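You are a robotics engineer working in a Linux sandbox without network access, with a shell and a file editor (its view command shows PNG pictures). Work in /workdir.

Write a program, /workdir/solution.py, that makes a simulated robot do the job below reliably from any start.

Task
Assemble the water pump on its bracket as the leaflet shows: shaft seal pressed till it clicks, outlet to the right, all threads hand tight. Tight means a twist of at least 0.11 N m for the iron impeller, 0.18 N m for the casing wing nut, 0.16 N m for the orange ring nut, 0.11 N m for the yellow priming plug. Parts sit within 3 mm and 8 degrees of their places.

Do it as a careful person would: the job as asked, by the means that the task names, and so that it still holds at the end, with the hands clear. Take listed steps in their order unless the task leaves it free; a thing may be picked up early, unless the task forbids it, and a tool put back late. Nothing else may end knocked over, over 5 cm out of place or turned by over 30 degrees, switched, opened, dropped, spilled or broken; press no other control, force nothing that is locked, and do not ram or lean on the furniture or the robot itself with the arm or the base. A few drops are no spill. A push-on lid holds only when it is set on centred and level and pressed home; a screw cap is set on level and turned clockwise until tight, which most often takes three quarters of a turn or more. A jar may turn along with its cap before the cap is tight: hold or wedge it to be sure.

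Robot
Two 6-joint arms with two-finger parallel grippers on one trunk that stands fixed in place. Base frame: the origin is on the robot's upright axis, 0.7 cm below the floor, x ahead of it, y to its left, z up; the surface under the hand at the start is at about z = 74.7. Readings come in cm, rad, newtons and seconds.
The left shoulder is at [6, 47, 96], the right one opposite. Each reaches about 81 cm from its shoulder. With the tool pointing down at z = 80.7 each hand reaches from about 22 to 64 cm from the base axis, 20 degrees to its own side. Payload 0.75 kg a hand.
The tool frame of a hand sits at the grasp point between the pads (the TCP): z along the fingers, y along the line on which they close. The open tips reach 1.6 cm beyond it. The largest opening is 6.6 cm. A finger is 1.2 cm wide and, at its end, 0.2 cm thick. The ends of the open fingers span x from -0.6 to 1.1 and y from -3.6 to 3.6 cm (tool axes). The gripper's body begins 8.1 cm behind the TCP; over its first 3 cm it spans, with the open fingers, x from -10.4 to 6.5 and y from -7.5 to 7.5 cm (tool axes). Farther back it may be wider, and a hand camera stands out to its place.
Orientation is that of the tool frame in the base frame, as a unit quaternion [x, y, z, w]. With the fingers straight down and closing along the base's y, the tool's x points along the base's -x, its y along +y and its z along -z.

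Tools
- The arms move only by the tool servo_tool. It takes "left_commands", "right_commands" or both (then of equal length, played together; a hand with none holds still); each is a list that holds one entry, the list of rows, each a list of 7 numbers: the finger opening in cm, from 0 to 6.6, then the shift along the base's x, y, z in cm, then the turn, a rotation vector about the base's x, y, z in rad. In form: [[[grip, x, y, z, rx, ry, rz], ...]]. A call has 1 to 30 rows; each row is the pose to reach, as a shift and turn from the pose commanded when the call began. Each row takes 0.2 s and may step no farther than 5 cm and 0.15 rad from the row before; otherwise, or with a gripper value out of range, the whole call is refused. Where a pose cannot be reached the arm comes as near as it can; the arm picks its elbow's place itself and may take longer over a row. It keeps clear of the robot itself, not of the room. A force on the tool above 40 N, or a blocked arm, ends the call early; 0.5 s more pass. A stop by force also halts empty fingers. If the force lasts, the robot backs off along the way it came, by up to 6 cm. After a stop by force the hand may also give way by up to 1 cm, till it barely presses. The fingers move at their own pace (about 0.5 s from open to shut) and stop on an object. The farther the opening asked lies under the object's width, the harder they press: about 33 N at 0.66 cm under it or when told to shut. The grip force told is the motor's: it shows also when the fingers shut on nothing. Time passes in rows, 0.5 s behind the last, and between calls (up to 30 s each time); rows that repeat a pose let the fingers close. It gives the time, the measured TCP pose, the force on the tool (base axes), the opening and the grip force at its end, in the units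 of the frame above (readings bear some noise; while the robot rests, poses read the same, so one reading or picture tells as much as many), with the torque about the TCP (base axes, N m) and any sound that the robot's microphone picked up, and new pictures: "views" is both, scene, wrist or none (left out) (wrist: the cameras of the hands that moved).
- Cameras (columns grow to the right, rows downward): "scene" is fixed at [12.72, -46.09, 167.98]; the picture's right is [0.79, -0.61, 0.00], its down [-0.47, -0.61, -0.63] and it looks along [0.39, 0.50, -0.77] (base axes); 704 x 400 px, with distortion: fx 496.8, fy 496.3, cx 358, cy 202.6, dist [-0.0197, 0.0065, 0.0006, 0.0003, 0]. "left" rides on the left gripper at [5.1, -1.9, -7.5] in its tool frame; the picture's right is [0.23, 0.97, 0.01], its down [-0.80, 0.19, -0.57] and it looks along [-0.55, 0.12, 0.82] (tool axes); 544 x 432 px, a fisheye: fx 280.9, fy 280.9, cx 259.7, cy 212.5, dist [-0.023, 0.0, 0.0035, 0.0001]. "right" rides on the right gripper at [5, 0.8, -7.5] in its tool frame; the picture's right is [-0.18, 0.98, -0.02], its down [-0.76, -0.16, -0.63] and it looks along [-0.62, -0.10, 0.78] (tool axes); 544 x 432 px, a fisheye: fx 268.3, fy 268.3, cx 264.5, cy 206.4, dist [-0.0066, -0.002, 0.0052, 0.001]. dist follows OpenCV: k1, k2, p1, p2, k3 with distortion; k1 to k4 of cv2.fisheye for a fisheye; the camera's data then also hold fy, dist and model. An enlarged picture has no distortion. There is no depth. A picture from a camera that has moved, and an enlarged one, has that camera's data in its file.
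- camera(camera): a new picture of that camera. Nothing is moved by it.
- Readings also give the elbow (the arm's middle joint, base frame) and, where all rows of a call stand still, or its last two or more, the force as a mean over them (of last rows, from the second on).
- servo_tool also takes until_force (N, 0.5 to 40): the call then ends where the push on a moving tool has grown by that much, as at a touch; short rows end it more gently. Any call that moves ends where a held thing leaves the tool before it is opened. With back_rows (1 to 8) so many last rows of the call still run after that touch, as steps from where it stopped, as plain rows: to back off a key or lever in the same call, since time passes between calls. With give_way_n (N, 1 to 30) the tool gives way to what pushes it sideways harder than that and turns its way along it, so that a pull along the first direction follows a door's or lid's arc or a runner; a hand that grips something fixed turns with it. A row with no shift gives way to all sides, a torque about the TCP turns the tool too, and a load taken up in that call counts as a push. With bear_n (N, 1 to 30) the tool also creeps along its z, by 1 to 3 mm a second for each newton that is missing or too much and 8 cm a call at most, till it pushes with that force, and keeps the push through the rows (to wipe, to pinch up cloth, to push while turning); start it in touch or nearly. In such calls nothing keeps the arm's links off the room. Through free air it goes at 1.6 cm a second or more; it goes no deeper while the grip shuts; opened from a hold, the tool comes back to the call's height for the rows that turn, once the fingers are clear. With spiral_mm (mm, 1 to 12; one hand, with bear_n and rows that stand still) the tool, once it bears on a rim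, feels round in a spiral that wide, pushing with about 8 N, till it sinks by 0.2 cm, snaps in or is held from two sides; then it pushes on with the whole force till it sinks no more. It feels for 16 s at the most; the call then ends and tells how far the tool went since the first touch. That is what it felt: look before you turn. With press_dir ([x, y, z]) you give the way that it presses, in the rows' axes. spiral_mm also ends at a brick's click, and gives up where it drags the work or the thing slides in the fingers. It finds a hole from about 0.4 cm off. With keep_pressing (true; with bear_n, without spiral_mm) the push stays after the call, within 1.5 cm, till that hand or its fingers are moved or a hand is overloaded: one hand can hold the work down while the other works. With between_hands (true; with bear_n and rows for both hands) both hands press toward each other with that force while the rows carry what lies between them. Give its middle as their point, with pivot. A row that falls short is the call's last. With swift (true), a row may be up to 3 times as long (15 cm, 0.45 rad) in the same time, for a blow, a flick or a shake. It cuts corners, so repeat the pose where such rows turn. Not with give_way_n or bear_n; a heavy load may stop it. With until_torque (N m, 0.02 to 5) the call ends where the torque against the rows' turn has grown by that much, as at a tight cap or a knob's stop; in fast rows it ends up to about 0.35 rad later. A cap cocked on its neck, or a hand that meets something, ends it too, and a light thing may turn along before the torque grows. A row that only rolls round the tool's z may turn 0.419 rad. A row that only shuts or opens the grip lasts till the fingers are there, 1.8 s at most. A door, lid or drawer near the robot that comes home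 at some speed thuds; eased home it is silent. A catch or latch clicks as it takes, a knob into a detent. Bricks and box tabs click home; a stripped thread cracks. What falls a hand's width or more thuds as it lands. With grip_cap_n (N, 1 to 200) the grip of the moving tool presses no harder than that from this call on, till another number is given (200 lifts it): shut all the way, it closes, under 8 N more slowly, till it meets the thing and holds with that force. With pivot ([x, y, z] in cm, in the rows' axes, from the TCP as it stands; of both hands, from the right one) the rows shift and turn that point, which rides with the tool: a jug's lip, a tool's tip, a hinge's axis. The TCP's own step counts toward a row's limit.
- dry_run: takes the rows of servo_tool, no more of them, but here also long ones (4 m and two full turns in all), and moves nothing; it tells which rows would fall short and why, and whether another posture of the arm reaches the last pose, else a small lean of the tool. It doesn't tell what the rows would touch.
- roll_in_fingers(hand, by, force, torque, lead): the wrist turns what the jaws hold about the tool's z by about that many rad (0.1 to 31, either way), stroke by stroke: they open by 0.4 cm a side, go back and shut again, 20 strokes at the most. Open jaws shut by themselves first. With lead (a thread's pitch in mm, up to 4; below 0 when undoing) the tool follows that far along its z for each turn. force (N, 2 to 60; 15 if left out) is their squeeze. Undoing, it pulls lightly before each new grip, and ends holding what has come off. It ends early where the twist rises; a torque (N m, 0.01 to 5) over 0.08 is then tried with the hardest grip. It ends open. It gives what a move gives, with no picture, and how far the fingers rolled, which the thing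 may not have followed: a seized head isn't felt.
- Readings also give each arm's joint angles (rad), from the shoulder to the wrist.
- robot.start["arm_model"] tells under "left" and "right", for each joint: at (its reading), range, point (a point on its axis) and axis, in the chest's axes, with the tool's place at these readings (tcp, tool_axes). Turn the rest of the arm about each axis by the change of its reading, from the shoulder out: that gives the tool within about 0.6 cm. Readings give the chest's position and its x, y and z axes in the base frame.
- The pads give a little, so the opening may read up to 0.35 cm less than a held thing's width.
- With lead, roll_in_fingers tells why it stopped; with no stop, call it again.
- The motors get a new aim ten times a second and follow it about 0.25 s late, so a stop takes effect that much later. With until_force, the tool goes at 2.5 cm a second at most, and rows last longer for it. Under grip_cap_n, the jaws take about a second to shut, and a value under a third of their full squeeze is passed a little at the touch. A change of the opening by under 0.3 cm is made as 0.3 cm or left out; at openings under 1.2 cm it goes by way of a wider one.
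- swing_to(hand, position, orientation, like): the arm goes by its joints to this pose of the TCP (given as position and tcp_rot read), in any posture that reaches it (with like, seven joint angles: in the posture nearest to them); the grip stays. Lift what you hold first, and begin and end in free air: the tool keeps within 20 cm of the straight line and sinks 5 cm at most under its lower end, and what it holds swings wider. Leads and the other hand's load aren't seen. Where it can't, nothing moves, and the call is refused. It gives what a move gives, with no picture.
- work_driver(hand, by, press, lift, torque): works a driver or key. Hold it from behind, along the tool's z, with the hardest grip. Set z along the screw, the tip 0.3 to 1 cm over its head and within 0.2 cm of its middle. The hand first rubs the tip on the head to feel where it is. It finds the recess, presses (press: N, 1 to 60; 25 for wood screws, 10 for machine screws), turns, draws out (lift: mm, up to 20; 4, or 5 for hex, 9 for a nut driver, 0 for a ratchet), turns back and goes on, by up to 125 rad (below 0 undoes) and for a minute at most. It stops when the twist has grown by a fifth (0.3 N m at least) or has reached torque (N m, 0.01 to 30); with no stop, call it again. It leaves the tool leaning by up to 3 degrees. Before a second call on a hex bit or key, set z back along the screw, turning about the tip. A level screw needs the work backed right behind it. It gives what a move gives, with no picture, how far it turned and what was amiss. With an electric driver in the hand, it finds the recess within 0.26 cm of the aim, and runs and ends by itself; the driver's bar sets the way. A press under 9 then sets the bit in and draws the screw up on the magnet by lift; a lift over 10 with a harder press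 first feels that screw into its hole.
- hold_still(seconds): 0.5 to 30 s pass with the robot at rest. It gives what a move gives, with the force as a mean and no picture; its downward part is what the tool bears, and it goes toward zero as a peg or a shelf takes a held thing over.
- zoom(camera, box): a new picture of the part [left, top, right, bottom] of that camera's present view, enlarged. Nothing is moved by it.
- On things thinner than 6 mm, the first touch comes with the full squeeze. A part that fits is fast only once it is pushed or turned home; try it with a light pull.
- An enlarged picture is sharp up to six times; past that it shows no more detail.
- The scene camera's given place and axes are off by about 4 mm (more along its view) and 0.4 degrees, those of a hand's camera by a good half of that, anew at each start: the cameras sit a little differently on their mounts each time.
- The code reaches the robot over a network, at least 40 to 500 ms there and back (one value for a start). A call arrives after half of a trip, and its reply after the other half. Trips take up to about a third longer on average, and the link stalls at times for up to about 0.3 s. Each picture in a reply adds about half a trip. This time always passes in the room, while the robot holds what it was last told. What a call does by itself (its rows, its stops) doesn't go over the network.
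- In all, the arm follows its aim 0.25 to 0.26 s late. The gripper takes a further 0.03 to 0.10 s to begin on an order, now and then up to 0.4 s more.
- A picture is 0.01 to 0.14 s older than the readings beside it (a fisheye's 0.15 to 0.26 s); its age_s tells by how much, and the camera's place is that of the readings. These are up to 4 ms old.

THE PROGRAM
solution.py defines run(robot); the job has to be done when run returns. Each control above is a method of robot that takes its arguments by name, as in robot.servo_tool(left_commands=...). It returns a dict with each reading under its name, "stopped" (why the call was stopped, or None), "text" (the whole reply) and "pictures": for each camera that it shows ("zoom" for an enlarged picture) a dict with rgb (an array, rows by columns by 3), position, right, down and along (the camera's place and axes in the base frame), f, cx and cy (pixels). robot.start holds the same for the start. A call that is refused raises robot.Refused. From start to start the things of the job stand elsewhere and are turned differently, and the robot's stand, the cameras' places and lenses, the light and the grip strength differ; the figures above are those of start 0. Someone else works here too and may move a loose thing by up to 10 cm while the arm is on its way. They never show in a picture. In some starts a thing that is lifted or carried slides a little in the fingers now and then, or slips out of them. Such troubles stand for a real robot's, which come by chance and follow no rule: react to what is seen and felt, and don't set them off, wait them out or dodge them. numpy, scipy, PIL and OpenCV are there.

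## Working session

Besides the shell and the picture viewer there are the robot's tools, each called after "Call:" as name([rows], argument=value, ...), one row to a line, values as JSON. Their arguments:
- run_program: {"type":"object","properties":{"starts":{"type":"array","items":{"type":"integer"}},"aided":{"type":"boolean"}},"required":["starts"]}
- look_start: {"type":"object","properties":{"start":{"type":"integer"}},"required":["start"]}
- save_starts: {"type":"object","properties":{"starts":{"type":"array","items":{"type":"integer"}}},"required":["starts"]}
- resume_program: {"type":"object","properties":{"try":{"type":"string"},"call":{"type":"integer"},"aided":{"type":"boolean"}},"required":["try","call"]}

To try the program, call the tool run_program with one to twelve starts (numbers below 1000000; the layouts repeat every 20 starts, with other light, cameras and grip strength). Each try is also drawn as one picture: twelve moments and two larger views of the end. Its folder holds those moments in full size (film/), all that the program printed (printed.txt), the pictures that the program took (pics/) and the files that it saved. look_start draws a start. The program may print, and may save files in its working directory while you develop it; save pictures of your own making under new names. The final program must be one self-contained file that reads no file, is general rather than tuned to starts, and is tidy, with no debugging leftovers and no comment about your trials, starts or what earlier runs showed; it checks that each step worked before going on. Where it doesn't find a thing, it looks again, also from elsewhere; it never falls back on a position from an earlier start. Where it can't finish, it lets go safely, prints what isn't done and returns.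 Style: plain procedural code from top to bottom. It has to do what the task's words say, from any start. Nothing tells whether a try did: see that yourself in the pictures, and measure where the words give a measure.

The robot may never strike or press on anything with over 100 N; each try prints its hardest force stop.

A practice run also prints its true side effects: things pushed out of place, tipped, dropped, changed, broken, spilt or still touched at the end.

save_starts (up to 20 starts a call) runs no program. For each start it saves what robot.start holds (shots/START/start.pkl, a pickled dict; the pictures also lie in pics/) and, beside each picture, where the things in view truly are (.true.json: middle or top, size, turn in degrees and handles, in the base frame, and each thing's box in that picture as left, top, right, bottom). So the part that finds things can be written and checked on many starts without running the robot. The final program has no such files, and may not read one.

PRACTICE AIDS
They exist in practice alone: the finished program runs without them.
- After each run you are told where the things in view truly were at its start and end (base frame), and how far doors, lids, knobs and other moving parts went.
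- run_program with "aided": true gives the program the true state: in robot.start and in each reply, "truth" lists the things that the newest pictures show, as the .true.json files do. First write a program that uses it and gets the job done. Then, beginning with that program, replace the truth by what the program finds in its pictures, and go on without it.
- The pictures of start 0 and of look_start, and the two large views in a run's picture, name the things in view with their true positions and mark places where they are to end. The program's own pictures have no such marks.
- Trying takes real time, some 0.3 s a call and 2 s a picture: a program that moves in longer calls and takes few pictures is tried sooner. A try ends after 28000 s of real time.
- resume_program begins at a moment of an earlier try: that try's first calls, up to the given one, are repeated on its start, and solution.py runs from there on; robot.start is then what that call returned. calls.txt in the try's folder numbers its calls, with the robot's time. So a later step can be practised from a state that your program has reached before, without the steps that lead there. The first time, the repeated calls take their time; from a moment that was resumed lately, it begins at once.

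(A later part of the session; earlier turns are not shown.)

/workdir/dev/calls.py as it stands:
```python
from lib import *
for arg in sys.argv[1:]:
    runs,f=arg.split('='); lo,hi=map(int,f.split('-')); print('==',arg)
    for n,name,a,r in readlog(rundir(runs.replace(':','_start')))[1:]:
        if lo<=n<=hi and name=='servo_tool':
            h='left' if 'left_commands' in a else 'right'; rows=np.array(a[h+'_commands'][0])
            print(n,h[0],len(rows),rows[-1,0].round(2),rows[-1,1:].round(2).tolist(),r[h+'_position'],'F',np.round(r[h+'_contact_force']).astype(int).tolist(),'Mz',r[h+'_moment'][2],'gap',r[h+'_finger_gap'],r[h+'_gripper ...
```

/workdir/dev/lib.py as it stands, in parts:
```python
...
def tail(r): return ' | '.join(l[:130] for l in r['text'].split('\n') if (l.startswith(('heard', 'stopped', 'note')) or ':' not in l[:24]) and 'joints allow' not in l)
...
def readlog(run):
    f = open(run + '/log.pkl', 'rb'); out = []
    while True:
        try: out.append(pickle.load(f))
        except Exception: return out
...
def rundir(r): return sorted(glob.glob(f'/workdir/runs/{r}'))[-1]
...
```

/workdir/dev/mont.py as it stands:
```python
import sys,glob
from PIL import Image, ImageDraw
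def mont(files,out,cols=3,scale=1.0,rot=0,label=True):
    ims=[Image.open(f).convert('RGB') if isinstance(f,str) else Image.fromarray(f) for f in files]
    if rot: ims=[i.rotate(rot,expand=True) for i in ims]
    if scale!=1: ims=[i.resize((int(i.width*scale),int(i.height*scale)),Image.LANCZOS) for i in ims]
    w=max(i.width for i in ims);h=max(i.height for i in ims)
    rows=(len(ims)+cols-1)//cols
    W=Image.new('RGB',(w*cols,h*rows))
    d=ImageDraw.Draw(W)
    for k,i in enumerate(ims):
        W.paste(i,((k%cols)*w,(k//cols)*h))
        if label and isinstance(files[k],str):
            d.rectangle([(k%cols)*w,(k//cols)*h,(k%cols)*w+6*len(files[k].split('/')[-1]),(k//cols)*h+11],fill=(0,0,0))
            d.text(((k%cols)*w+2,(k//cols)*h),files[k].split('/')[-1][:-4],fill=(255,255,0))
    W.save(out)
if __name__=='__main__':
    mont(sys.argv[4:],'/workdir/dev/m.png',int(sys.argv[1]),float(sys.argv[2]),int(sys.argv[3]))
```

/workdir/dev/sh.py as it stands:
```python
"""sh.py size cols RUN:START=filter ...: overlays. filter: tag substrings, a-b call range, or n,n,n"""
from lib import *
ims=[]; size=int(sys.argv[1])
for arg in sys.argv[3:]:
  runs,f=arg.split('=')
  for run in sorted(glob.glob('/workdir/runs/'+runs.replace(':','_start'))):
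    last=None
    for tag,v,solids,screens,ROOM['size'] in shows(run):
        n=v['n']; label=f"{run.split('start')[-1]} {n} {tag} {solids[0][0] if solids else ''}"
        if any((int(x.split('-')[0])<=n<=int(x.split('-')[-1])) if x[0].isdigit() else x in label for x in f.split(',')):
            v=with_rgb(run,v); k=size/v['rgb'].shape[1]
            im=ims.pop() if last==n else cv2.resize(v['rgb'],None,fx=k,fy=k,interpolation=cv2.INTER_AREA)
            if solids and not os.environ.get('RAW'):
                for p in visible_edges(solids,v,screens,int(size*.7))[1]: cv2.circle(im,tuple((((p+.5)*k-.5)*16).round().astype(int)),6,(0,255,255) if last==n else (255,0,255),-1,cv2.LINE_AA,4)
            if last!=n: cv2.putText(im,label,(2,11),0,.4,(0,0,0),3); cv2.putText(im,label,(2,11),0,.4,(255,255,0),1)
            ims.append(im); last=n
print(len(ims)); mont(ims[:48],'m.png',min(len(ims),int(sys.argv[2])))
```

```bash
cd /workdir/dev && ./lg '026:205' '.' 690-940 150 | grep -v aligned; ./lg '026:209' '.' 790-1005 150 | grep -v aligned
```

```text
== 026_start205
693 at grip [-.26 .08 .69] 4.90
694 gap 1.12 1.15 33.30
696 watch [.7 -.6 .1 0 .1 -.1] .15 -.02
698 watch [-1.4 .1 0 0 .1 .1] .17 sway [0 0 -.1] off [-.2 2.1 .7 -5.5 -1.3 22.6]
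706 watch [-.2 .3 .2 .1 0 0 ] .19 sway [.1 0 .2] off [.2 -.1 -.3 -1.3 .5 16.8]
731 down [-.1 -1.1 -9.7] [1.6, 3.4, 11.2] ([48.4, -2.3, 82.4], -123.0, 40)
732 watch [0 41.4 6.4 .9 .1 0 ] .20 sway [.1 .1 0 ] off [-34.8 16. -7.6 -.3 .3 9.6]
732 strokes [115. 145.] least [0 95.]
735 twist right 11 lean 59 err [.1 -1.8 .5 2.6 .9 11.7] Fz -.80 Mz .09 gap 1.12 1.09
737 sight wing nut 1 [3.89 .95 -2.99 -.71 .08 1.32] -.42
739 sight wing nut 1 [.33 .73 48.02 .64 6.15 -1.31] -.19
739 TORQUE -.01 -.00 height .83 tilt 1 yaw 95 ([48.7, -4.6, 81.1], -168.0, 122)
739 SETBACK the wing nut 1 is not on its thread
745 inspect wing nut 1 [47.59 -2.75 8.31] tilt .95 -.42
748 inspect wing nut 1 [48.12 -2.75 9.06] tilt 4.16 -.26
748 STATE wing nut 1 find_again
771 inspect wing nut 1 [50.36 -15.84 1.76] tilt 8.00 -.26
775 inspect wing nut 1 [54.7 -.87 .25] tilt 91.41 -.27
779 inspect wing nut 1 [53.54 -2.32 -1.14] tilt .00 -.5004648
782 inspect wing nut 1 [48.24 -3.87 8.52] tilt 121.63 .14
782 STATE wing nut 1 mount
782 plan wing nut 1 .00 ('right', False, ([13., 13.]), (2.7)) 38.53 
782 plan wing nut 1 .25 ('left', False, ([33., 33.]), (2.7)) 38.52 
782 plan wing nut 1 -.25 ('right', False, ([13., 13.]), (2.7)) 37.41 
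782 plan wing nut 1 .55 ('left', False, ([33., 33.]), (2.7)) 38.92 
782 plan wing nut 1 -.55 ('right', False, ([13., 13.]), (2.7)) 60.35 
784 sight wing nut 1 [.96 -3.3 -1.76 .69 -.72 .12] .18
794 sight wing nut 1 [-1.94 7.65 4.97 -.11 .05 -1.34] .16
804 at grip [-.33 .56 .3 ] -.10
805 gap 2.68 2.74 33.60
807 watch [-.3 1.2 -.8 -3.2 .6 1.9] .20 -.02
819 inspect wing nut 1 [32.87 9.03 .3 ] tilt 128.87 -.10
823 inspect wing nut 1 [32.53 8.22 .77] tilt 98.95 .16
823 STATE wing nut 1 mount
823 plan wing nut 1 .00 ('right', True, ([33., 69.]), (2.7)) 11.26 
826 sight wing nut 1 [-1.69 .25 -.59 1.15 -.08 -1.92] .24
833 sight wing nut 1 [2.45 3.06 .25 .27 -.04 -.02] .21
840 at grip [-.94 -.97 -4.94] 10.30
841 gap .00 2.74 24.10
841 SETBACK the fingers have missed the wing nut 1
846 inspect wing nut 1 [32.25 7.85 -.5 ] tilt 4.34 -.26
850 inspect wing nut 1 [32.39 7.78 -.38] tilt 6.97 -.30
850 STATE wing nut 1 find_again
873 inspect wing nut 1 [33.01 9.14 .83] tilt 98.43 .16
873 STATE wing nut 1 mount
873 plan wing nut 1 .00 ('left', True, ([38., 63.]), (2.7)) 9.99 
875 sight wing nut 1 [-.47 -.59 -.24 -.05 -.45 -.45] .20
879 sight wing nut 1 [-.05 .14 -.13 -.31 -.06 -.36] .17
883 at grip [.07 0 -4.13] 11.30
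884 gap .00 2.74 22.90
884 SETBACK the fingers have missed the wing nut 1
889 inspect wing nut 1 [33.63 9.65 .62] tilt 95.27 -.41
893 inspect wing nut 1 [32.23 9.11 -.37] tilt 5.24 -.38
893 STATE wing nut 1 find_again
917 inspect wing nut 1 [42.29 -2.86 -.73] tilt 7.71 -.28
920 inspect wing nut 1 [33.69 14.43 .9 ] tilt 97.83 .18
920 STATE wing nut 1 mount
920 plan wing nut 1 .00 ('left', True, ([43., 57.]), (2.7)) 9.31 
922 sight wing nut 1 [-1.41 0 -.15 2.23 .37 -2.08] .18
927 sight wing nut 1 [.51 -.49 .11 -.33 -.26 .54] .15
933 at grip [-.18 .22 -4.34] 12.30
934 gap .00 2.74 26.10
934 SETBACK the fingers have missed the wing nut 1
934 SETBACK SKIPPED wing nut 1
== 026_start209
791 SEATED casing [.1 .2 0 0 -.3 -.4] ([50.6, -5.5, 81.1], -98.0, 0)
791 STATE wing nut 1 mount
791 plan wing nut 1 .00 ('left', True, ([29., 29.]), (1.2)) 2.02 
793 sight wing nut 1 [-.36 .06 .02 -.35 .08 -.71] .19
798 sight wing nut 1 [.15 -.18 -.9 -.22 -.41 .01] .15
804 at grip [1. -1.2 1.04] 2.90
805 gap 1.12 1.16 29.50
807 watch [-.3 -.5 -.6 .2 1.2 .3] .10 -.02
809 watch [-.7 .9 .6 .1 0 -.1] .17 sway [.2 -.2 .2] off [1.2 .8 -.4 -1.1 -.5 28. ]
813 watch [-.2 -.5 .4 -.1 .1 .1] .16 sway [.2 -.1 .1] off [-.3 -.8 -.2 .5 .8 17.3]
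844 down [-.7 -.5 -10.8] [-6.7, 8.7, 12.5] ([52.0, 1.1, 83.6], 155.0, 44)
845 watch [-3.7 25.1 -1.1 3.5 -4.1 -6. ] -.02 sway [.2 0 0 ] off [9.7 19.7 1.3 -6.5 -.8 14.3]
849 watch [-11.5 24. -19.2 -2.5 -3.7 -3. ] .01 sway [.8 -.2 0 ] off [3.9 26.6 18.6 -4.8 -3.3 21.5]
849 SETBACK the wing nut 1 has turned in the fingers
862 inspect wing nut 1 [32.64 -9.98 3.54] tilt 7.64 -.28
866 inspect wing nut 1 [33.27 -8.75 3.8 ] tilt 3.64 -.41
866 STATE wing nut 1 find_again
889 inspect wing nut 1 [33.98 -12.5 .91] tilt 98.56 .17
889 STATE wing nut 1 mount
889 plan wing nut 1 .00 ('right', True, ([49., 52.]), (2.8)) 9.77 
891 sight wing nut 1 [.54 -.82 -.47 2. -.21 -2.09] .19
895 sight wing nut 1 [-.12 .2 -.03 -.62 -.14 0 ] .16
899 at grip [.41 .04 -4.12] 8.80
900 gap .00 2.75 22.10
900 SETBACK the fingers have missed the wing nut 1
905 inspect wing nut 1 [33.95 -13.71 -.33] tilt 5.36 -.29
908 inspect wing nut 1 [34.23 -13.34 .01] tilt 2.57 -.27
908 STATE wing nut 1 find_again
930 inspect wing nut 1 [45.52 -5.43 -.57] tilt 20.10 -.26
933 inspect wing nut 1 [32.72 -12.59 .78] tilt 98.75 .20
933 STATE wing nut 1 mount
933 plan wing nut 1 .00 ('right', True, ([49., 52.]), (2.8)) 11.00 
935 sight wing nut 1 [1.23 .32 .19 1.76 -.46 -1.23] .19
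940 sight wing nut 1 [.27 .08 -.29 .22 .13 .23] .17
947 at grip [-.09 -.25 -4.19] 7.70
948 gap .00 2.75 23.30
948 SETBACK the fingers have missed the wing nut 1
953 inspect wing nut 1 [33.14 -12.01 .19] tilt 1.20 -.27
956 inspect wing nut 1 [33.47 -12.41 -.12] tilt 3.07 -.37
956 STATE wing nut 1 find_again
978 inspect wing nut 1 [46.48 -5.48 2.59] tilt 2.50 -.33
981 inspect wing nut 1 [32.56 -10.24 .83] tilt 98.53 .21
981 STATE wing nut 1 mount
981 plan wing nut 1 .00 ('right', True, ([37., 63.]), (2.8)) 9.82 
983 sight wing nut 1 [2.87 -.31 -.03 1.6 .66 -.61] .19
994 sight wing nut 1 [.21 -1.72 .1 .32 -.05 -.39] .19
1003 at grip [.21 .6 -3.5 ] 9.70
1004 gap .00 2.75 24.20
1004 SETBACK the fingers have missed the wing nut 1
1004 SETBACK SKIPPED wing nut 1
```

```bash
cd /workdir/dev && cat > t_ins.py <<'E'
import re,glob,sys
num=lambda s:[float(x) for x in re.findall(r'-?\d+\.?\d*',s)]
for run in sorted(sum((glob.glob(f'/workdir/runs/{r}_start*') for r in sys.argv[2:]),[])):
    L=[re.match(r'\[(\d+) c\d+\] (.*)',l) for l in open(run+'/out.txt')]; L=[(int(m[1]),m[2]) for m in L if m]
    cur=None
    for i,(n,t) in enumerate(L):
        if t.startswith('STATE'):
            if cur and len(cur)>3: print(*cur)
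            cur=[run.split('/')[-1].replace('_start',':'),f'{n} {t[6:-6]}'] if sys.argv[1] in t and 'mount' in t else None; tw=0
        if not cur: continue
        if t.startswith('plan') and len(cur)==2: cur[1]+=' '+re.sub(r'array|np.float64|[\[\]\(\),\']|True|checks.*','',t.split('0.00')[-1]).replace('  ',' ')
        if t.startswith('gap'): cur.append('g'+t.split()[1])
        if t.startswith('down') and L[i+1][1].startswith('watch') and 'off' in L[i+1][1]:
            o=num(L[i+1][1].split('off')[1]); cur.append(f'h{o[5]:.0f}t{(o[0]**2+o[1]**2)**.5:.0f}')
        if t.startswith('SETBACK'): cur.append('!'+t[-18:])
        if t.startswith('twist'): tw+=1
        if t.startswith('SEATED'): cur.append(f'strokes {tw}')
E
python3 t_ins.py wing 024 026
```

```text
024:11 1932 wing nut 1  left 0. 0. 1.2 0.09  g1.22 h7t1 strokes 18
024:11 2133 wing nut 2  left 23. 23. 1.2 1.52  g1.18 h16t36 !een in the fingers
024:11 2354 wing nut 2  left 23. 23. 1.2 1.51  g1.15 h20t4 h20t2 h20t4 h22t1 h21t2 h21t2 h22t0 h21t1 h21t2 h21t1 h22t2 h22t1 !t 2 does not go on
024:11 2633 wing nut 2  left 23. 23. 1.2 1.51  g1.18 h20t3 h21t3 h20t3 h21t0 h20t2 h20t2 h20t0 h20t1 h20t2 h20t0 h21t4 h21t0 !t 2 does not go on
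024:11 2925 wing nut 2  left 29. 29. 1.2 1.81  g1.15 h20t4 h20t3 h20t0 h20t2 h20t2 h21t1 h20t2 h20t3 h20t0 h21t2 h22t4 h21t0 !t 2 does not go on !SKIPPED wing nut 2
024:15 1639 wing nut 1  left 17. 17. 1.2 0.81  g1.08 h12t5 h12t6 h12t7 h14t1 h14t0 h14t1 h5t0 strokes 26
024:15 2129 wing nut 2  left 41. 40. 2.8 6.83  g2.67 h5t0 strokes 34
024:15 2496 wing nut 3  left 23. 23. 1.2 1.13  g1.12 h12t1 h12t5 h5t1 strokes 21
024:17 1019 wing nut 1  left 28. 29. 1.2 2.06  g1.09 h5t1 strokes 23
024:17 1233 wing nut 2  right 29. 29. 1.2 2.18  g1.12 h11t3 h14t1 h11t2 h4t0 strokes 57
024:17 1785 wing nut 3  right 51. 52. 2.7 8.00  g2.66 h5t0 strokes 68
024:18 1142 wing nut 1  right 23. 23. 1.2 1.76  g1.12 h5t1 strokes 21
024:18 1359 wing nut 2  right 17. 17. 1.2 0.59  g1.15 h6t5 ! not on its thread
024:18 1549 wing nut 2  right 17. 17. 2.8 1.15  g2.77 h5t1 strokes 20
024:18 1742 wing nut 3  right 0. 0. 1.2 0.10  g1.15 h6t2 strokes 15
024:19 1102 wing nut 1  right 17. 17. 1.2 1.57  g1.11 h5t1 strokes 19
024:19 1289 wing nut 2  right 25. 11. 1.2 1.03  g1.11 h12t0 h11t2 strokes 17
024:19 1502 wing nut 3  right 33. 69. 2.8 18.55  plan wing nut 3 0.25 right 33. 69. 2.8 16.83  plan wing nut 3 -0.25 right False 5. 5. 2.8 25.67  plan wing nut 3 0.55 right 33. 69. 2.8 15.87  plan wing nut 3 -0.55 right 33. 69. 2.8 17.25  g2.77 !3 does not come up
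024:19 1655 wing nut 3  right 33. 69. 2.8 9.97  g2.77 !3 does not come up
024:19 1676 wing nut 3  right 32. 69. 2.8 16.28  plan wing nut 3 0.25 right 32. 69. 2.8 17.75  plan wing nut 3 -0.25 right 32. 69. 2.8 16.28  plan wing nut 3 0.55 right False 4. 4. 2.8 18.80  plan wing nut 3 -0.55 right 32. 69. 2.8 16.29  g2.78 h6t1 strokes 17
024:3 902 wing nut 1  right 11. 11. 1.2 0.36  g1.16 h6t1 strokes 16
024:3 1068 wing nut 2  right 6. 6. 1.2 0.27  g1.09 h7t6 strokes 16
024:6 1842 wing nut 1  left 28. 29. 1.2 2.25  g1.19 h12t6 h4t1 strokes 21
024:6 2103 wing nut 2  right 17. 17. 1.2 0.96  g1.12 h9t1 strokes 19
024:8 1165 wing nut 1  left 23. 23. 1.2 1.24  g1.19 h6t0 strokes 21
024:8 1351 wing nut 2  right 41. 40. 2.9 3.24  g2.81 h5t1 strokes 42
024:8 1762 wing nut 3  right 22. 23. 2.9 1.24  g2.81 h7t1 strokes 23
026:200 665 wing nut 1  left 17. 17. 2.8 0.99  g2.72 h8t5 strokes 19
026:200 864 wing nut 2  right 40. 40. 1.2 3.34  g1.18 h11t0 ! not on its thread
026:200 949 wing nut 2  left 35. 36. 1.2 22.47  plan wing nut 2 0.25 left 51. 52. 1.2 14.89  plan wing nut 2 -0.25 left False 23. 24. 2.8 17.57  plan wing nut 2 0.55 left 40. 41. 1.2 8.02  plan wing nut 2 -0.55 left 40. 41. 2.8 6.97  g0.17 !sed the wing nut 2
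026:200 1004 wing nut 2  left 35. 36. 1.2 19.68  plan wing nut 2 0.25 left 47. 47. 1.2 28.52  plan wing nut 2 -0.25 left 35. 36. 1.2 23.07  plan wing nut 2 0.55 left 30. 30. 1.2 21.66  plan wing nut 2 -0.55 left 34. 34. 2.7 38.49  g0.97 h7t0 strokes 37
026:200 1434 wing nut 3  right 17. 17. 1.2 0.55  g1.08 h7t1 strokes 19
026:201 749 wing nut 1  left 6. 6. 1.2 0.15  g1.15 h5t0 strokes 16
026:201 902 wing nut 2  left 29. 29. 2.8 2.46  g2.77 h5t0 strokes 25
026:201 1116 wing nut 3  left 5. 6. 1.2 0.21  g1.15 h6t1 strokes 16
026:202 754 wing nut 1  right 28. 29. 2.8 2.02  g2.74 h8t1 strokes 31
026:202 1030 wing nut 2  right 17. 17. 2.8 2.01  g2.74 h7t1 strokes 25
026:202 1264 wing nut 3  right 11. 0. 1.2 0.47  g1.10 h8t8 strokes 19
026:204 998 wing nut 1  right 34. 34. 2.9 3.63  g2.84 h6t1 !w the measured one !w the measured one
026:204 1114 wing nut 2  right 23. 23. 1.2 1.77  g1.12 h5t0 strokes 31
026:204 1667 wing nut 3  right 6. 6. 1.2 0.23  g1.15 h6t1 strokes 14
026:205 671 wing nut 1  right 17. 17. 1.2 0.77  g1.12 h10t38 ! not on its thread
026:205 823 wing nut 1  right 33. 69. 2.7 11.26  g0.00 !sed the wing nut 1
026:205 873 wing nut 1  left 38. 63. 2.7 9.99  g0.00 !sed the wing nut 1
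026:205 920 wing nut 1  left 43. 57. 2.7 9.31  g0.00 !sed the wing nut 1 !SKIPPED wing nut 1
026:205 944 wing nut 2  right 28. 29. 2.7 2.47  g1.04 h12t0 h5t2 strokes 14
026:205 1141 wing nut 3  right 1. 0. 1.2 0.10  g1.17 h5t1 strokes 14
026:207 900 wing nut 1  left 17. 17. 1.1 0.57  g1.10 h12t13 h13t3 h13t1 h13t4 h12t1 h13t2 h12t1 h12t2 h14t1 h12t0 h14t2 h7t0 strokes 26
026:207 1343 wing nut 2  right 24. 23. 1.1 1.46  g1.08 h6t1 strokes 25
026:207 1566 wing nut 3  right 12. 11. 1.1 0.41  g1.10 h6t1 strokes 18
026:209 791 wing nut 1  left 29. 29. 1.2 2.02  g1.12 h14t22 !ned in the fingers
026:209 889 wing nut 1  right 49. 52. 2.8 9.77  g0.00 !sed the wing nut 1
026:209 933 wing nut 1  right 49. 52. 2.8 11.00  g0.00 !sed the wing nut 1
026:209 981 wing nut 1  right 37. 63. 2.8 9.82  g0.00 !sed the wing nut 1 !SKIPPED wing nut 1
026:209 1014 wing nut 2  right 28. 29. 2.8 1.75  g2.68 h13t2 h4t4 strokes 24
026:209 1287 wing nut 3  right 11. 11. 2.8 0.78  g2.68 h13t3 h5t1 strokes 16
026:210 843 wing nut 1  right 34. 34. 2.7 4.86  g2.56 h18t39 !een in the fingers
026:210 1199 wing nut 2  right 28. 29. 2.8 1.74  g2.68 h5t1 strokes 42
026:210 1578 wing nut 3  right 6. 6. 1.2 0.18  g1.12 h12t1 h5t1 strokes 15
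026:213 781 wing nut 1  right 34. 34. 1.2 2.66  g1.15 h12t9 h13t1 h12t5 h13t0 h13t0 h13t0 h13t0 h6t1 strokes 36
026:213 1234 wing nut 2  right 29. 29. 2.9 1.80  g2.78 h5t1 strokes 26
026:213 1447 wing nut 3  right 5. 6. 1.2 0.15  g1.22 h10t10 strokes 16
026:217 757 wing nut 1  left 34. 34. 2.8 2.34  g2.68 h6t0 strokes 22
026:217 963 wing nut 2  right 29. 29. 1.2 2.10  g1.12 h11t4 h4t5 strokes 28
026:217 1235 wing nut 3  right 51. 52. 2.7 7.94  g2.65 !ned in the fingers
```

```bash
cd /workdir/dev && python3 - <<'E'
from lib import *
for n,name,a,r in readlog(rundir('026_start204'))[1:]:
    if 1074<=n<=1115 and name=='servo_tool' or n in (1654,1655,1656): print(n,np.round(r['left_joint angles'],2).tolist(),r['t'], tail(r)[60:200] if n in (1085,1097) else '')
E
python3 sh.py 330 4 026:205=826-833,875-879 026:209=891-895,935-940
```

```text
1074 [-0.02, -0.45, 0.0, 2.15, 0.05, 1.36, 0.0] 1724.8 
1075 [0.93, 1.03, 0.0, 0.69, -0.52, 1.21, 1.21] 1729.4 
1076 [0.93, 1.03, 0.0, 0.69, -0.53, 1.18, 1.23] 1730.5 
1077 [0.93, 1.04, 0.0, 0.7, -0.53, 1.18, 1.24] 1731.5 
1078 [0.93, 1.04, 0.0, 0.71, -0.53, 1.17, 1.24] 1732.4 
1079 [0.93, 1.05, 0.0, 0.7, -0.53, 1.17, 1.23] 1733.5 
1080 [0.93, 1.05, 0.0, 0.7, -0.53, 1.17, 1.24] 1734.4 
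1081 [0.93, 1.05, 0.0, 0.7, -0.53, 1.17, 1.24] 1735.8 
1082 [0.61, 1.18, 0.0, 0.43, 0.61, 1.36, -1.25] 1740.9 
1083 [0.61, 1.19, 0.0, 0.42, 0.62, 1.36, -1.25] 1742.3 
1085 [0.61, 1.24, 0.0, 0.3, 0.58, 1.43, -1.11] 1743.9 w 2 (row 2: joint 2 at its end (1 is at the shoulder); short by 0.3 cm
1086 [0.61, 1.24, 0.0, 0.3, 0.58, 1.43, -1.09] 1744.8 
1087 [0.62, 1.24, 0.0, 0.33, 0.58, 1.42, -1.07] 1745.8 
1088 [0.62, 1.24, 0.0, 0.34, 0.57, 1.41, -1.04] 1746.7 
1089 [0.62, 1.23, 0.0, 0.37, 0.57, 1.4, -1.02] 1747.6 
1090 [0.62, 1.24, 0.0, 0.32, 0.57, 1.42, -0.98] 1748.5 
1091 [0.63, 1.24, 0.0, 0.31, 0.56, 1.42, -0.94] 1749.5 
1092 [0.62, 1.23, 0.0, 0.33, 0.56, 1.41, -0.95] 1750.8 
1093 [0.7, 0.83, 0.0, 1.12, 0.43, 0.71, -0.69] 1758.1 
1094 [0.61, 1.1, 0.0, 0.59, 0.62, 1.27, -1.29] 1760.1 
1095 [0.61, 1.1, 0.0, 0.6, 0.62, 1.26, -1.3] 1761.4 
1097 [0.83, 1.22, 0.0, 0.24, -0.14, 1.47, 0.31] 1765.5 w 14 (row 14: joint 2 at its end (1 is at the shoulder); short by 2.4 
1098 [0.83, 1.24, 0.0, 0.24, -0.15, 1.46, 0.35] 1766.4 
1099 [0.84, 1.23, 0.0, 0.26, -0.15, 1.46, 0.38] 1767.3 
1100 [0.84, 1.22, 0.0, 0.29, -0.16, 1.44, 0.4] 1768.4 
1101 [0.84, 1.22, 0.0, 0.28, -0.17, 1.45, 0.44] 1769.5 
1102 [0.84, 1.21, 0.0, 0.24, -0.18, 1.46, 0.47] 1770.7 
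1103 [0.84, 1.24, 0.0, 0.25, -0.19, 1.46, 0.5] 1771.7 
1104 [0.85, 1.23, 0.0, 0.28, -0.19, 1.44, 0.51] 1773.0 
1105 [0.92, 1.21, 0.0, 0.16, -0.45, 1.47, 0.95] 1776.2 
1106 [0.92, 1.22, 0.0, 0.18, -0.45, 1.46, 0.95] 1777.5 
1108 [0.91, 1.2, 0.0, 0.11, -0.41, 1.54, 0.9] 1779.6 
1109 [0.91, 1.2, 0.0, 0.11, -0.41, 1.53, 0.9] 1780.9 
1110 [0.91, 1.16, 0.0, 0.1, -0.42, 1.58, 0.88] 1783.0 
1111 [0.9, 1.15, 0.0, 0.11, -0.38, 1.61, 0.79] 1784.4 
1112 [0.89, 1.14, 0.0, 0.1, -0.34, 1.66, 0.7] 1786.2 
1113 [0.88, 1.12, 0.0, 0.1, -0.31, 1.69, 0.63] 1787.6 
1114 [0.87, 1.11, 0.0, 0.12, -0.27, 1.72, 0.55] 1789.1 
1115 [0.86, 1.09, 0.0, 0.12, -0.27, 1.8, 0.52] 1791.1 
1654 [0.83, 1.07, 0.0, 0.11, -0.27, 1.98, 0.44] 2572.5 
1655 [0.84, 1.08, 0.0, 0.1, -0.27, 1.98, 0.44] 2575.3 
1656 [0.84, 1.08, 0.0, 0.1, -0.27, 1.98, 0.44] 2576.3 
8
```

View /workdir/dev/m.png

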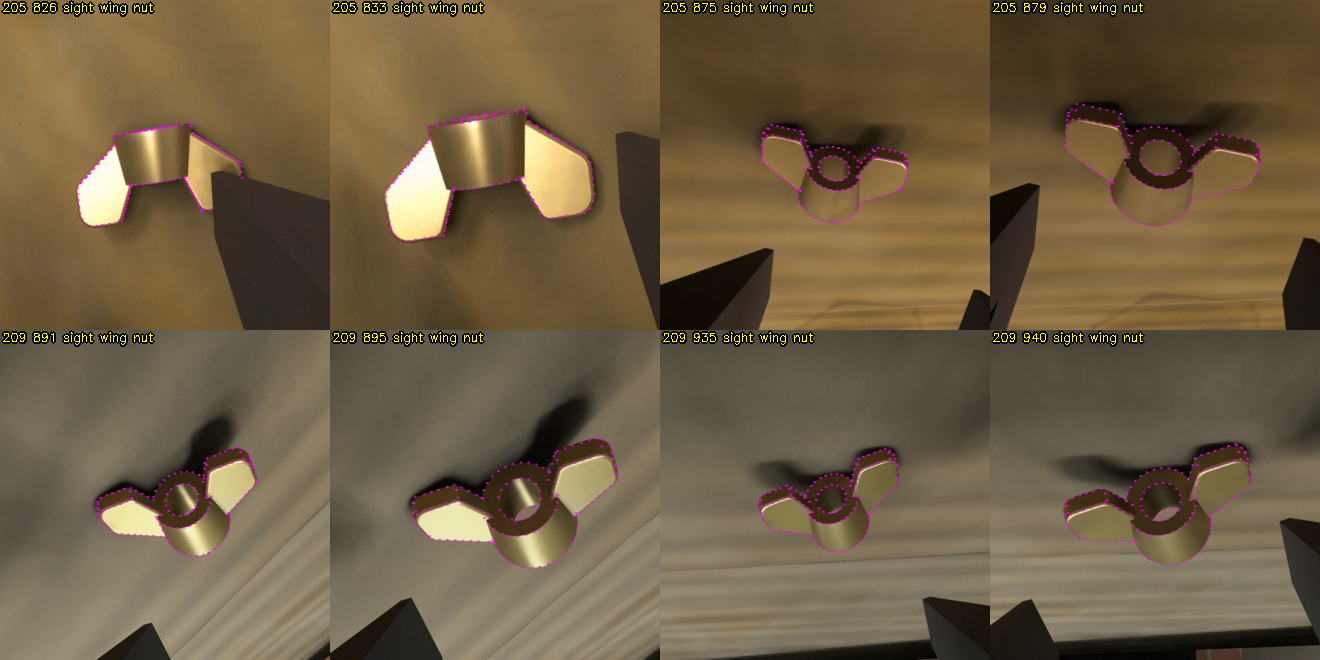

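```bash
cd /workdir/dev && ./lg 026:205 . 1020-1066 130; python3 calls.py 026:205=1035-1061 | cut -c1-120; ./lg 026:207 . 1725-1756 130; python3 calls.py 026:207=1733-1745| cut -c1-120
```

```text
== 026_start205
1023 twist right 150 lean 17 err [.4 -.9 .7 .3 .3 1.2] Fz 6.40 Mz .12 gap 1.12 1.09
1025 TORQUE .00 -.00 height .48 tilt 1 yaw -39 ([53.9, -10.5, 82.0], 140.0, 0)
1029 twist right 105 lean 11 err [0 -.3 .7 .1 .7 .5] Fz 3.30 Mz .06 gap 2.52 .99
1031 TORQUE -.11 -.00 height .45 tilt 1 yaw 170 ([53.9, -10.5, 81.9], -10.0, 0)
1039 twist right 135 lean 11 err [.2 -.4 .3 .8 0 0 ] Fz 4.30 Mz .10 gap 2.55 1.01
1041 TORQUE -.10 -.00 height .41 tilt 1 yaw -13 ([53.9, -10.5, 81.9], 167.0, 0)
1043 REGRIP failed .18 2.69 [.08 1.46 -5.01]
1045 TORQUE -.10 0 height .39 tilt 0 yaw -85 ([53.9, -10.5, 81.9], 94.0, 0)
1052 twist right 145 lean 17 err [.3 -1. .6 0 .5 2.4] Fz 10.80 Mz .00 gap .99 .99
1054 TORQUE -.05 -.00 height .26 tilt 2 yaw 127 ([53.9, -10.5, 81.8], -59.0, 0)
1055 !! (right hand): F 46 N 
1061 REGRIP failed .26 1.15 [-3.47 -16.92 11.7 ]
1063 TORQUE -.05 0 height .31 tilt 1 yaw 97 ([53.9, -10.5, 81.8], -83.0, 0)
== 026:205=1035-1061
1035 r 1 3.74 [-0.06, -0.07, -0.22, -0.0, 0.0, -0.0] [53.9, -10.33, 83.66] F [19, 13, -1] Mz 0.07 gap 3.69 0.0
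1036 r 1 3.74 [-0.02, -0.02, -0.07, -0.0, 0.0, -0.01] [53.91, -10.33, 83.66] F [16, 12, -1] Mz 0.07 gap 3.69 0.0
1037 r 1 3.74 [-0.03, -0.02, -0.07, -0.0, 0.0, -0.01] [53.8, -10.36, 83.36] F [20, 14, -2] Mz 0.05 gap 3.69 0.0
1038 r 2 0.0 [0.0, 0.0, 0.0, 0.0, 0.0, 0.0] [53.84, -10.38, 83.36] F [15, 10, 0] Mz 0.09 gap 2.55 33.2
1039 r 22 0.0 [-0.21, -0.24, -2.09, 0.04, 0.06, -2.35] [54.02, -10.64, 83.28] F [-17, -14, 4] Mz 0.1 gap 1.01 33.1
1040 r 2 3.74 [0.0, 0.0, 0.0, 0.0, 0.0, 0.0] [53.92, -10.68, 82.81] F [-12, -10, 0] Mz 0.07 gap 3.72 0.0
1042 r 20 3.74 [0.31, 0.28, 2.5, -0.04, -0.06, 2.3] [53.8, -10.38, 83.55] F [24, 17, -3] Mz 0.03 gap 3.72 0.0
1043 r 2 0.0 [0.0, 0.0, 0.0, 0.0, 0.0, 0.0] [53.89, -10.5, 83.9] F [-3, -2, -2] Mz -0.09 gap 0.18 32.9
1044 r 2 3.74 [0.0, 0.0, 0.0, 0.0, 0.0, 0.0] [53.9, -10.48, 83.69] F [21, 14, -2] Mz 0.06 gap 3.8 0.1
1046 r 3 3.74 [0.11, -0.15, -0.13, 0.1, 0.01, 0.15] [53.98, -10.59, 83.52] F [24, 15, -2] Mz 0.1 gap 3.8 0.1
1047 r 1 3.74 [-0.06, 0.08, -0.17, 0.0, 0.0, -0.0] [53.92, -10.49, 83.51] F [-5, -4, -4] Mz -0.08 gap 3.8 0.1
1048 r 1 3.74 [-0.01, -0.02, -0.16, -0.0, -0.0, -0.0] [53.92, -10.48, 83.52] F [5, 4, -3] Mz 0.0 gap 3.8 0.1
1049 r 1 3.74 [-0.0, -0.03, -0.17, -0.0, -0.0, -0.0] [53.98, -10.42, 83.51] F [12, 9, 0] Mz 0.11 gap 3.8 0.0
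1050 r 1 3.74 [-0.07, -0.09, -0.16, -0.0, 0.0, -0.0] [54.01, -10.52, 83.34] F [8, 6, -3] Mz -0.06 gap 3.8 0.1
1051 r 2 0.0 [0.0, 0.0, 0.0, 0.0, 0.0, 0.0] [53.89, -10.58, 83.32] F [6, 3, 0] Mz -0.04 gap 0.99 33.1
1052 r 24 0.0 [-0.52, 0.06, -2.2, 0.05, 0.06, -2.53] [53.8, -10.48, 83.29] F [1, 1, 11] Mz 0.0 gap 0.99 33.2
1053 r 2 3.74 [0.0, 0.0, 0.0, 0.0, 0.0, 0.0] [53.5, -10.52, 82.18] F [-12, -12, 2] Mz 0.03 gap 3.8 0.1
1055 r 22 3.74 [0.46, 0.13, 2.43, -0.12, 0.05, 2.56] [55.27, -10.12, 81.98] F [-18, -13, -5] Mz -0.14 gap 3.8 0.0
1056 r 1 3.74 [-0.02, 0.02, 0.07, -0.0, 0.0, 0.03] [55.28, -10.1, 81.98] F [3, 3, -3] Mz -0.3 gap 3.77 0.0
1057 r 1 3.74 [-0.02, 0.01, 0.07, -0.0, 0.0, 0.03] [55.3, -10.05, 82.0] F [-12, -8, -9] Mz -0.3 gap 3.77 0.0
1058 r 1 3.74 [-0.02, 0.01, 0.07, -0.0, 0.0, 0.03] [55.31, -10.0, 82.0] F [5, 5, -7] Mz -0.37 gap 3.77 0.0
1059 r 1 3.74 [-0.02, 0.01, 0.07, -0.0, 0.0, 0.03] [55.33, -9.91, 81.99] F [-15, -9, -9] Mz -0.38 gap 3.77 0.1
1060 r 1 3.74 [-0.01, -0.02, 0.07, -0.0, 0.0, 0.03] [55.37, -9.86, 81.97] F [20, 15, -5] Mz -0.35 gap 3.74 0.1
1061 r 2 0.0 [0.0, 0.0, 0.0, 0.0, 0.0, 0.0] [54.31, -8.61, 81.89] F [26, 24, 0] Mz 0.13 gap 0.26 32.8
== 026_start207
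1725 TORQUE -.06 -.00 height .19 tilt 1 yaw -46 ([43.1, -2.6, 81.8], -45.0, 0)
1735 twist right 103 lean 0 err [.3 -.3 .5 -.5 .1 -2. ] Fz -1.50 Mz .01 gap 1.15 1.10
1737 TORQUE -.07 -.00 height .16 tilt 2 yaw -153 ([43.1, -2.6, 81.7], -140.0, 0)
1741 !! (right hand): F 50 N 
1744 REGRIP failed .00 1.15 [-16.54 33.81 11.86]
1746 TORQUE -.07 0 height .41 tilt 1 yaw -112 ([43.1, -2.6, 81.7], -140.0, 0)
1754 REGRIP failed .16 1.15 [-.31 -1.44 -7.26]
1756 TORQUE -.07 0 height .19 tilt 1 yaw -105 ([43.1, -2.6, 81.7], -106.0, 0)
== 026:207=1733-1745
1733 r 2 0.0 [0.0, 0.0, 0.0, 0.0, 0.0, 0.0] [42.93, -2.4, 82.71] F [7, 9, 0] Mz -0.02 gap 1.15 32.2
1734 r 30 0.0 [0.57, -0.14, -0.19, 0.02, 0.07, -1.66] [43.38, -2.53, 82.69] F [19, 22, 0] Mz 0.04 gap 1.1 32.0
1735 r 3 0.0 [0.05, -0.01, 0.28, 0.0, 0.0, -0.14] [43.38, -2.57, 82.69] F [9, 13, -2] Mz 0.01 gap 1.1 32.0
1736 r 2 3.73 [0.0, 0.0, 0.0, 0.0, 0.0, 0.0] [43.29, -2.67, 82.67] F [18, 22, -3] Mz 0.02 gap 3.7 0.0
1738 r 24 3.73 [-0.72, -0.06, 0.33, -0.03, -0.14, 2.9] [44.55, -6.13, 81.94] F [7, -4, -3] Mz 0.0 gap 3.38 0.0
1739 r 1 3.73 [-0.6, 1.0, 0.37, 0.03, 0.01, 0.02] [44.34, -5.9, 81.95] F [10, -1, -2] Mz 0.04 gap 3.29 0.1
1740 r 1 3.73 [-1.09, 1.94, 0.84, 0.04, -0.01, 0.03] [44.32, -5.73, 81.92] F [-4, -23, -1] Mz 0.07 gap 3.15 0.0
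1741 r 1 3.73 [-1.18, 1.78, 0.82, 0.04, -0.01, 0.02] [44.28, -5.95, 81.93] F [1, 1, 6] Mz 0.05 gap 3.59 0.1
1742 r 1 3.73 [-0.82, 2.0, 0.82, 0.04, -0.02, 0.02] [44.35, -5.97, 81.94] F [-4, -11, 2] Mz 0.02 gap 3.47 0.1
1743 r 1 3.73 [-1.05, 1.84, 0.66, 0.03, -0.01, 0.03] [44.31, -6.05, 81.85] F [9, 10, 4] Mz 0.02 gap 3.66 0.0
1744 r 2 0.0 [0.0, 0.0, 0.0, 0.0, 0.0, 0.0] [44.43, -5.92, 81.85] F [10, 11, 1] Mz 0.02 gap 0.0 24.9
1745 r 2 3.73 [0.0, 0.0, 0.0, 0.0, 0.0, 0.0] [44.46, -6.14, 81.87] F [3, 2, 4] Mz 0.06 gap 3.61 0.0
```

```bash
cd /workdir/dev && python3 t_ins.py plug 024 026 | cut -c1-200; ./lg 026:201 . 1285-1362 130; ./lg 026:201 'down|twist|TORQ|SETB|sight|washer|inspect|STATE' 1560-1660 120;  ./lg 026:205 'down|twist|TORQ|SETB|sight|washer|inspect|STATE' 1400-1475 120
```

```text
024:18 1993 plug  right 33. 57. 0.5 5.27  g0.38 h4t1 strokes 9
024:19 1960 plug  right 39. 52. 0.5 3.75  g0.37 h4t0 strokes 9
024:3 1897 plug  right 32. 57. 0.5 4.13  g0.36 h11t1 h10t4 h11t1 h10t3 h10t0 h10t2 h10t1 h10t1 h10t2 h4t0 strokes 9
024:6 2989 plug  right 22. 69. 0.5 6.62  g0.36 h11t0 h11t3 h11t5 h5t0 strokes 10
024:8 2030 plug  right 39. 52. 0.5 4.86  g0.38 h11t1 h11t3 h10t0 h11t3 h4t1 strokes 11
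026:200 1761 plug  right 28. 40. 2.1 6.85  g1.96 h10t1 h10t3 h1t5 strokes 11
026:201 1443 plug  right 38. 52. 0.5 5.28  g0.36 h11t0 h5t0 ! not on its thread
026:202 1504 plug  right 39. 52. 0.5 5.00  g0.34 h6t1 strokes 11
026:204 1856 plug  right 27. 63. 0.5 7.75  g0.38 h11t1 h6t0 strokes 11
026:205 1337 plug  right 33. 57. 0.5 4.69  g0.34 h4t0 ! not on its thread
026:207 1970 plug  left 44. 46. 0.5 5.13  g0.35 h3t1 strokes 9
026:209 1520 plug  right 44. 46. 0.5 4.04  g0.34 h4t1 strokes 11
026:210 1805 plug  right 27. 63. 0.5 5.78  g0.34 h10t1 h10t3 h9t13 h11t3 !washer has shifted
026:210 2002 plug  right 10. 11. 0.5 0.77  g0.34 h6t1 h4t1 strokes 10
026:213 1718 plug  right 42. 23. 0.5 2.63  g0.00 !ve missed the plug
026:213 1779 plug  right 41. 23. 0.5 2.27  g0.38 !washer has shifted
026:213 1831 plug  right 10. 11. 0.5 0.45  g0.38 h4t1 strokes 10
026:217 1472 plug  right 39. 52. 2.1 6.73  g0.34 !ve missed the plug
026:217 1528 plug  right 36. 46. 0.5 6.44  g0.34 h10t0 h10t1 h10t2 h5t1 strokes 13
== 026_start201
1292 sight washer [.21 -.12 0 -.23 -.09 .61] .08
1299 at grip [-1.05 -.82 .44] 8.80
1300 gap 2.09 2.19 33.30
1301 !! (right hand): the held thing left the tool
1301 SETBACK the washer does not come up
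1306 inspect washer [44.59 -13.03 1.28] tilt .07 .11
1306 STATE washer mount
1306 plan washer .00 ('right', True, ([29., 29.]), (2.2)) 2.63 
1308 sight washer [-.03 0 0 .39 1.63 -2.62] .09
1313 sight washer [.17 0 0 .05 .31 .88] .06
1320 at grip [-.65 -.96 .37] 10.90
1321 gap 2.09 2.19 32.60
1323 watch [-.2 -.4 .1 -.3 .6 .6] .08 -.03
1325 watch [0 .1 0 .1 0 -.3] .04 sway [.3 -.3 0 ] off [-.5 1.2 .1 -2.8 .6 10.5]
1333 watch [.1 0 -.1 0 0 -.1] .05 sway [-.8 -.9 .3] off [.9 -1.2 0 2.1 1.3 4.2]
1340 aligned [.2 -.3 -1.7]
1358 !! (right hand): the held thing left the tool
1358 down [-2.8 2.2 -4.1] [.8, 2.7, -.2] ([50.3, 2.6, 81.7], -65.0, 9)
1359 SETBACK the washer is not seen in the fingers
== 026_start201
1560 twist left 90 lean 23 err [-.6 .1 .6 0 -1.8 2.5] Fz 3.70 Mz .16 gap 2.11 2.11
1562 TORQUE .03 -.00 height .35 tilt 1 yaw 146 ([49.7, 1.8, 82.7], -22.0, 0)
1566 twist left 70 lean 23 err [-.5 -.1 .4 .5 -.6 2.1] Fz 5.90 Mz .15 gap .36 .36
1568 TORQUE .01 -.00 height .27 tilt 0 yaw 77 ([49.7, 1.8, 82.7], -106.0, 0)
1574 twist left 85 lean 17 err [0 -.4 0 .2 -.9 1.6] Fz 5.80 Mz .10 gap 2.11 2.11
1576 TORQUE -.03 -.00 height .20 tilt 3 yaw -5 ([49.7, 1.8, 82.6], 170.0, 0)
1580 twist left 100 lean 23 err [-.4 -.2 .4 .4 -1.1 3.4] Fz 6.80 Mz .12 gap .36 .36
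1582 TORQUE -.01 -.00 height .21 tilt 0 yaw -105 ([49.7, 1.8, 82.6], 73.0, 0)
1586 twist left 85 lean 17 err [-.4 -.2 .2 .1 -1.5 2. ] Fz 4.70 Mz .07 gap 2.11 2.11
1588 TORQUE -.05 -.00 height .19 tilt 3 yaw 175 ([49.7, 1.8, 82.6], -12.0, 0)
1592 twist left 100 lean 23 err [-.5 -.1 .4 0 -2. 3. ] Fz 4.90 Mz .11 gap .36 .36
1594 TORQUE -.00 -.00 height .13 tilt 0 yaw 75 ([49.7, 1.8, 82.5], -107.0, 0)
1599 twist left 85 lean 17 err [0 -.2 -.1 .3 -.9 3.9] Fz 6.90 Mz .09 gap 2.11 2.11
1601 TORQUE -.02 -.00 height .10 tilt 4 yaw -6 ([49.7, 1.8, 82.5], 168.0, 0)
1606 twist left 100 lean 23 err [-.3 0 0 .1 -1.8 2.2] Fz 4.40 Mz .11 gap .36 .36
1608 TORQUE .00 -.00 height .10 tilt 0 yaw -107 ([49.7, 1.8, 82.5], 71.0, 0)
1614 twist left 85 lean 17 err [-.5 -.1 .1 0 -2.3 .7] Fz 3.90 Mz .08 gap 2.12 2.12
1616 TORQUE -.03 -.00 height .02 tilt 1 yaw 167 ([49.7, 1.8, 82.4], -14.0, 0)
1619 twist left 90 lean 23 err [-.6 -.1 .1 -.2 -2.2 2.9] Fz 4.70 Mz .12 gap .36 .36
1621 TORQUE .01 -.00 height .01 tilt 1 yaw 76 ([49.7, 1.8, 82.4], -105.0, 0)
1625 twist left 85 lean 17 err [-.5 -.1 .3 .3 -.7 2.8] Fz 5.90 Mz .09 gap 2.11 2.11
1627 TORQUE -.02 -.00 height -.08 tilt 4 yaw -6 ([49.7, 1.8, 82.4], 168.0, 0)
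1627 SETBACK the plug is not on its thread
1632 inspect plug [49.79 2.02 6.97] tilt .34 .11
1632 STATE plug mount
1643 twist left 95 lean 23 err [.1 .7 1.3 .6 -1.2 2.5] Fz 2.90 Mz .35 gap .36 .38
1645 TORQUE .12 1.23 height -.07 tilt 0 yaw -103 ([49.7, 1.8, 82.3], 75.0, 0)
1656 twist left 85 lean 17 err [-.6 .9 72.6 1.2 .1 1.1] Fz -8.50 Mz .36 gap 2.11 2.11
1658 TORQUE .14 2.69 height -.15 tilt 3 yaw -108 ([49.7, 1.8, 82.3], 69.0, 0)
== 026_start205
1401 TORQUE -.04 -.00 height .17 tilt 0 yaw 55 ([49.4, -14.4, 81.7], -124.0, 0)
1405 twist right 103 lean 0 err [.1 -.1 .5 .2 -.1 1.2] Fz -.20 Mz .07 gap .34 .34
1407 TORQUE .00 -.00 height .14 tilt 1 yaw -50 ([49.4, -14.4, 81.7], 131.0, 0)
1419 twist right 103 lean 0 err [.2 .1 .5 -.4 .1 .8] Fz 8.30 Mz .03 gap .34 .34
1421 TORQUE -.03 -.00 height .05 tilt 1 yaw -156 ([49.4, -14.4, 81.6], 24.0, 0)
1426 twist right 103 lean 0 err [-.7 0 0 .3 -.7 1.4] Fz -5.20 Mz .01 gap .34 .34
1428 TORQUE -.04 -.00 height .06 tilt 0 yaw 97 ([49.4, -14.4, 81.6], -81.0, 0)
1434 twist right 103 lean 0 err [.3 -.1 .9 -.2 .5 2.2] Fz -.30 Mz .07 gap .34 .34
1436 TORQUE .01 -.00 height -.04 tilt 0 yaw -8 ([49.4, -14.4, 81.5], 173.0, 0)
1441 twist right 103 lean 0 err [0 .1 1.1 -.6 -.1 2.7] Fz 13.50 Mz .06 gap .34 .34
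1443 TORQUE .00 -.00 height .02 tilt 0 yaw -113 ([49.4, -14.4, 81.5], 69.0, 0)
1448 twist right 103 lean 0 err [.6 -.2 .5 0 .1 1.1] Fz .50 Mz .07 gap .34 .34
1450 TORQUE .01 -.00 height -.11 tilt 13 yaw 144 ([49.4, -14.4, 81.4], -37.0, 0)
1450 SETBACK the plug is not on its thread
1455 inspect plug [49.45 -14.03 6.51] tilt 3.65 .15
1455 STATE plug mount
1465 twist right 103 lean 0 err [-.4 .1 45.7 -2.9 1.8 2.3] Fz -14.00 Mz .54 gap .34 .36
1467 TORQUE .29 3.69 height -.08 tilt 1 yaw 82 ([49.4, -14.4, 81.4], -95.0, 0)
1469 STATE valve mount
1471 sight valve [.02 -.09 0 .72 -.23 -1.24] .14
```

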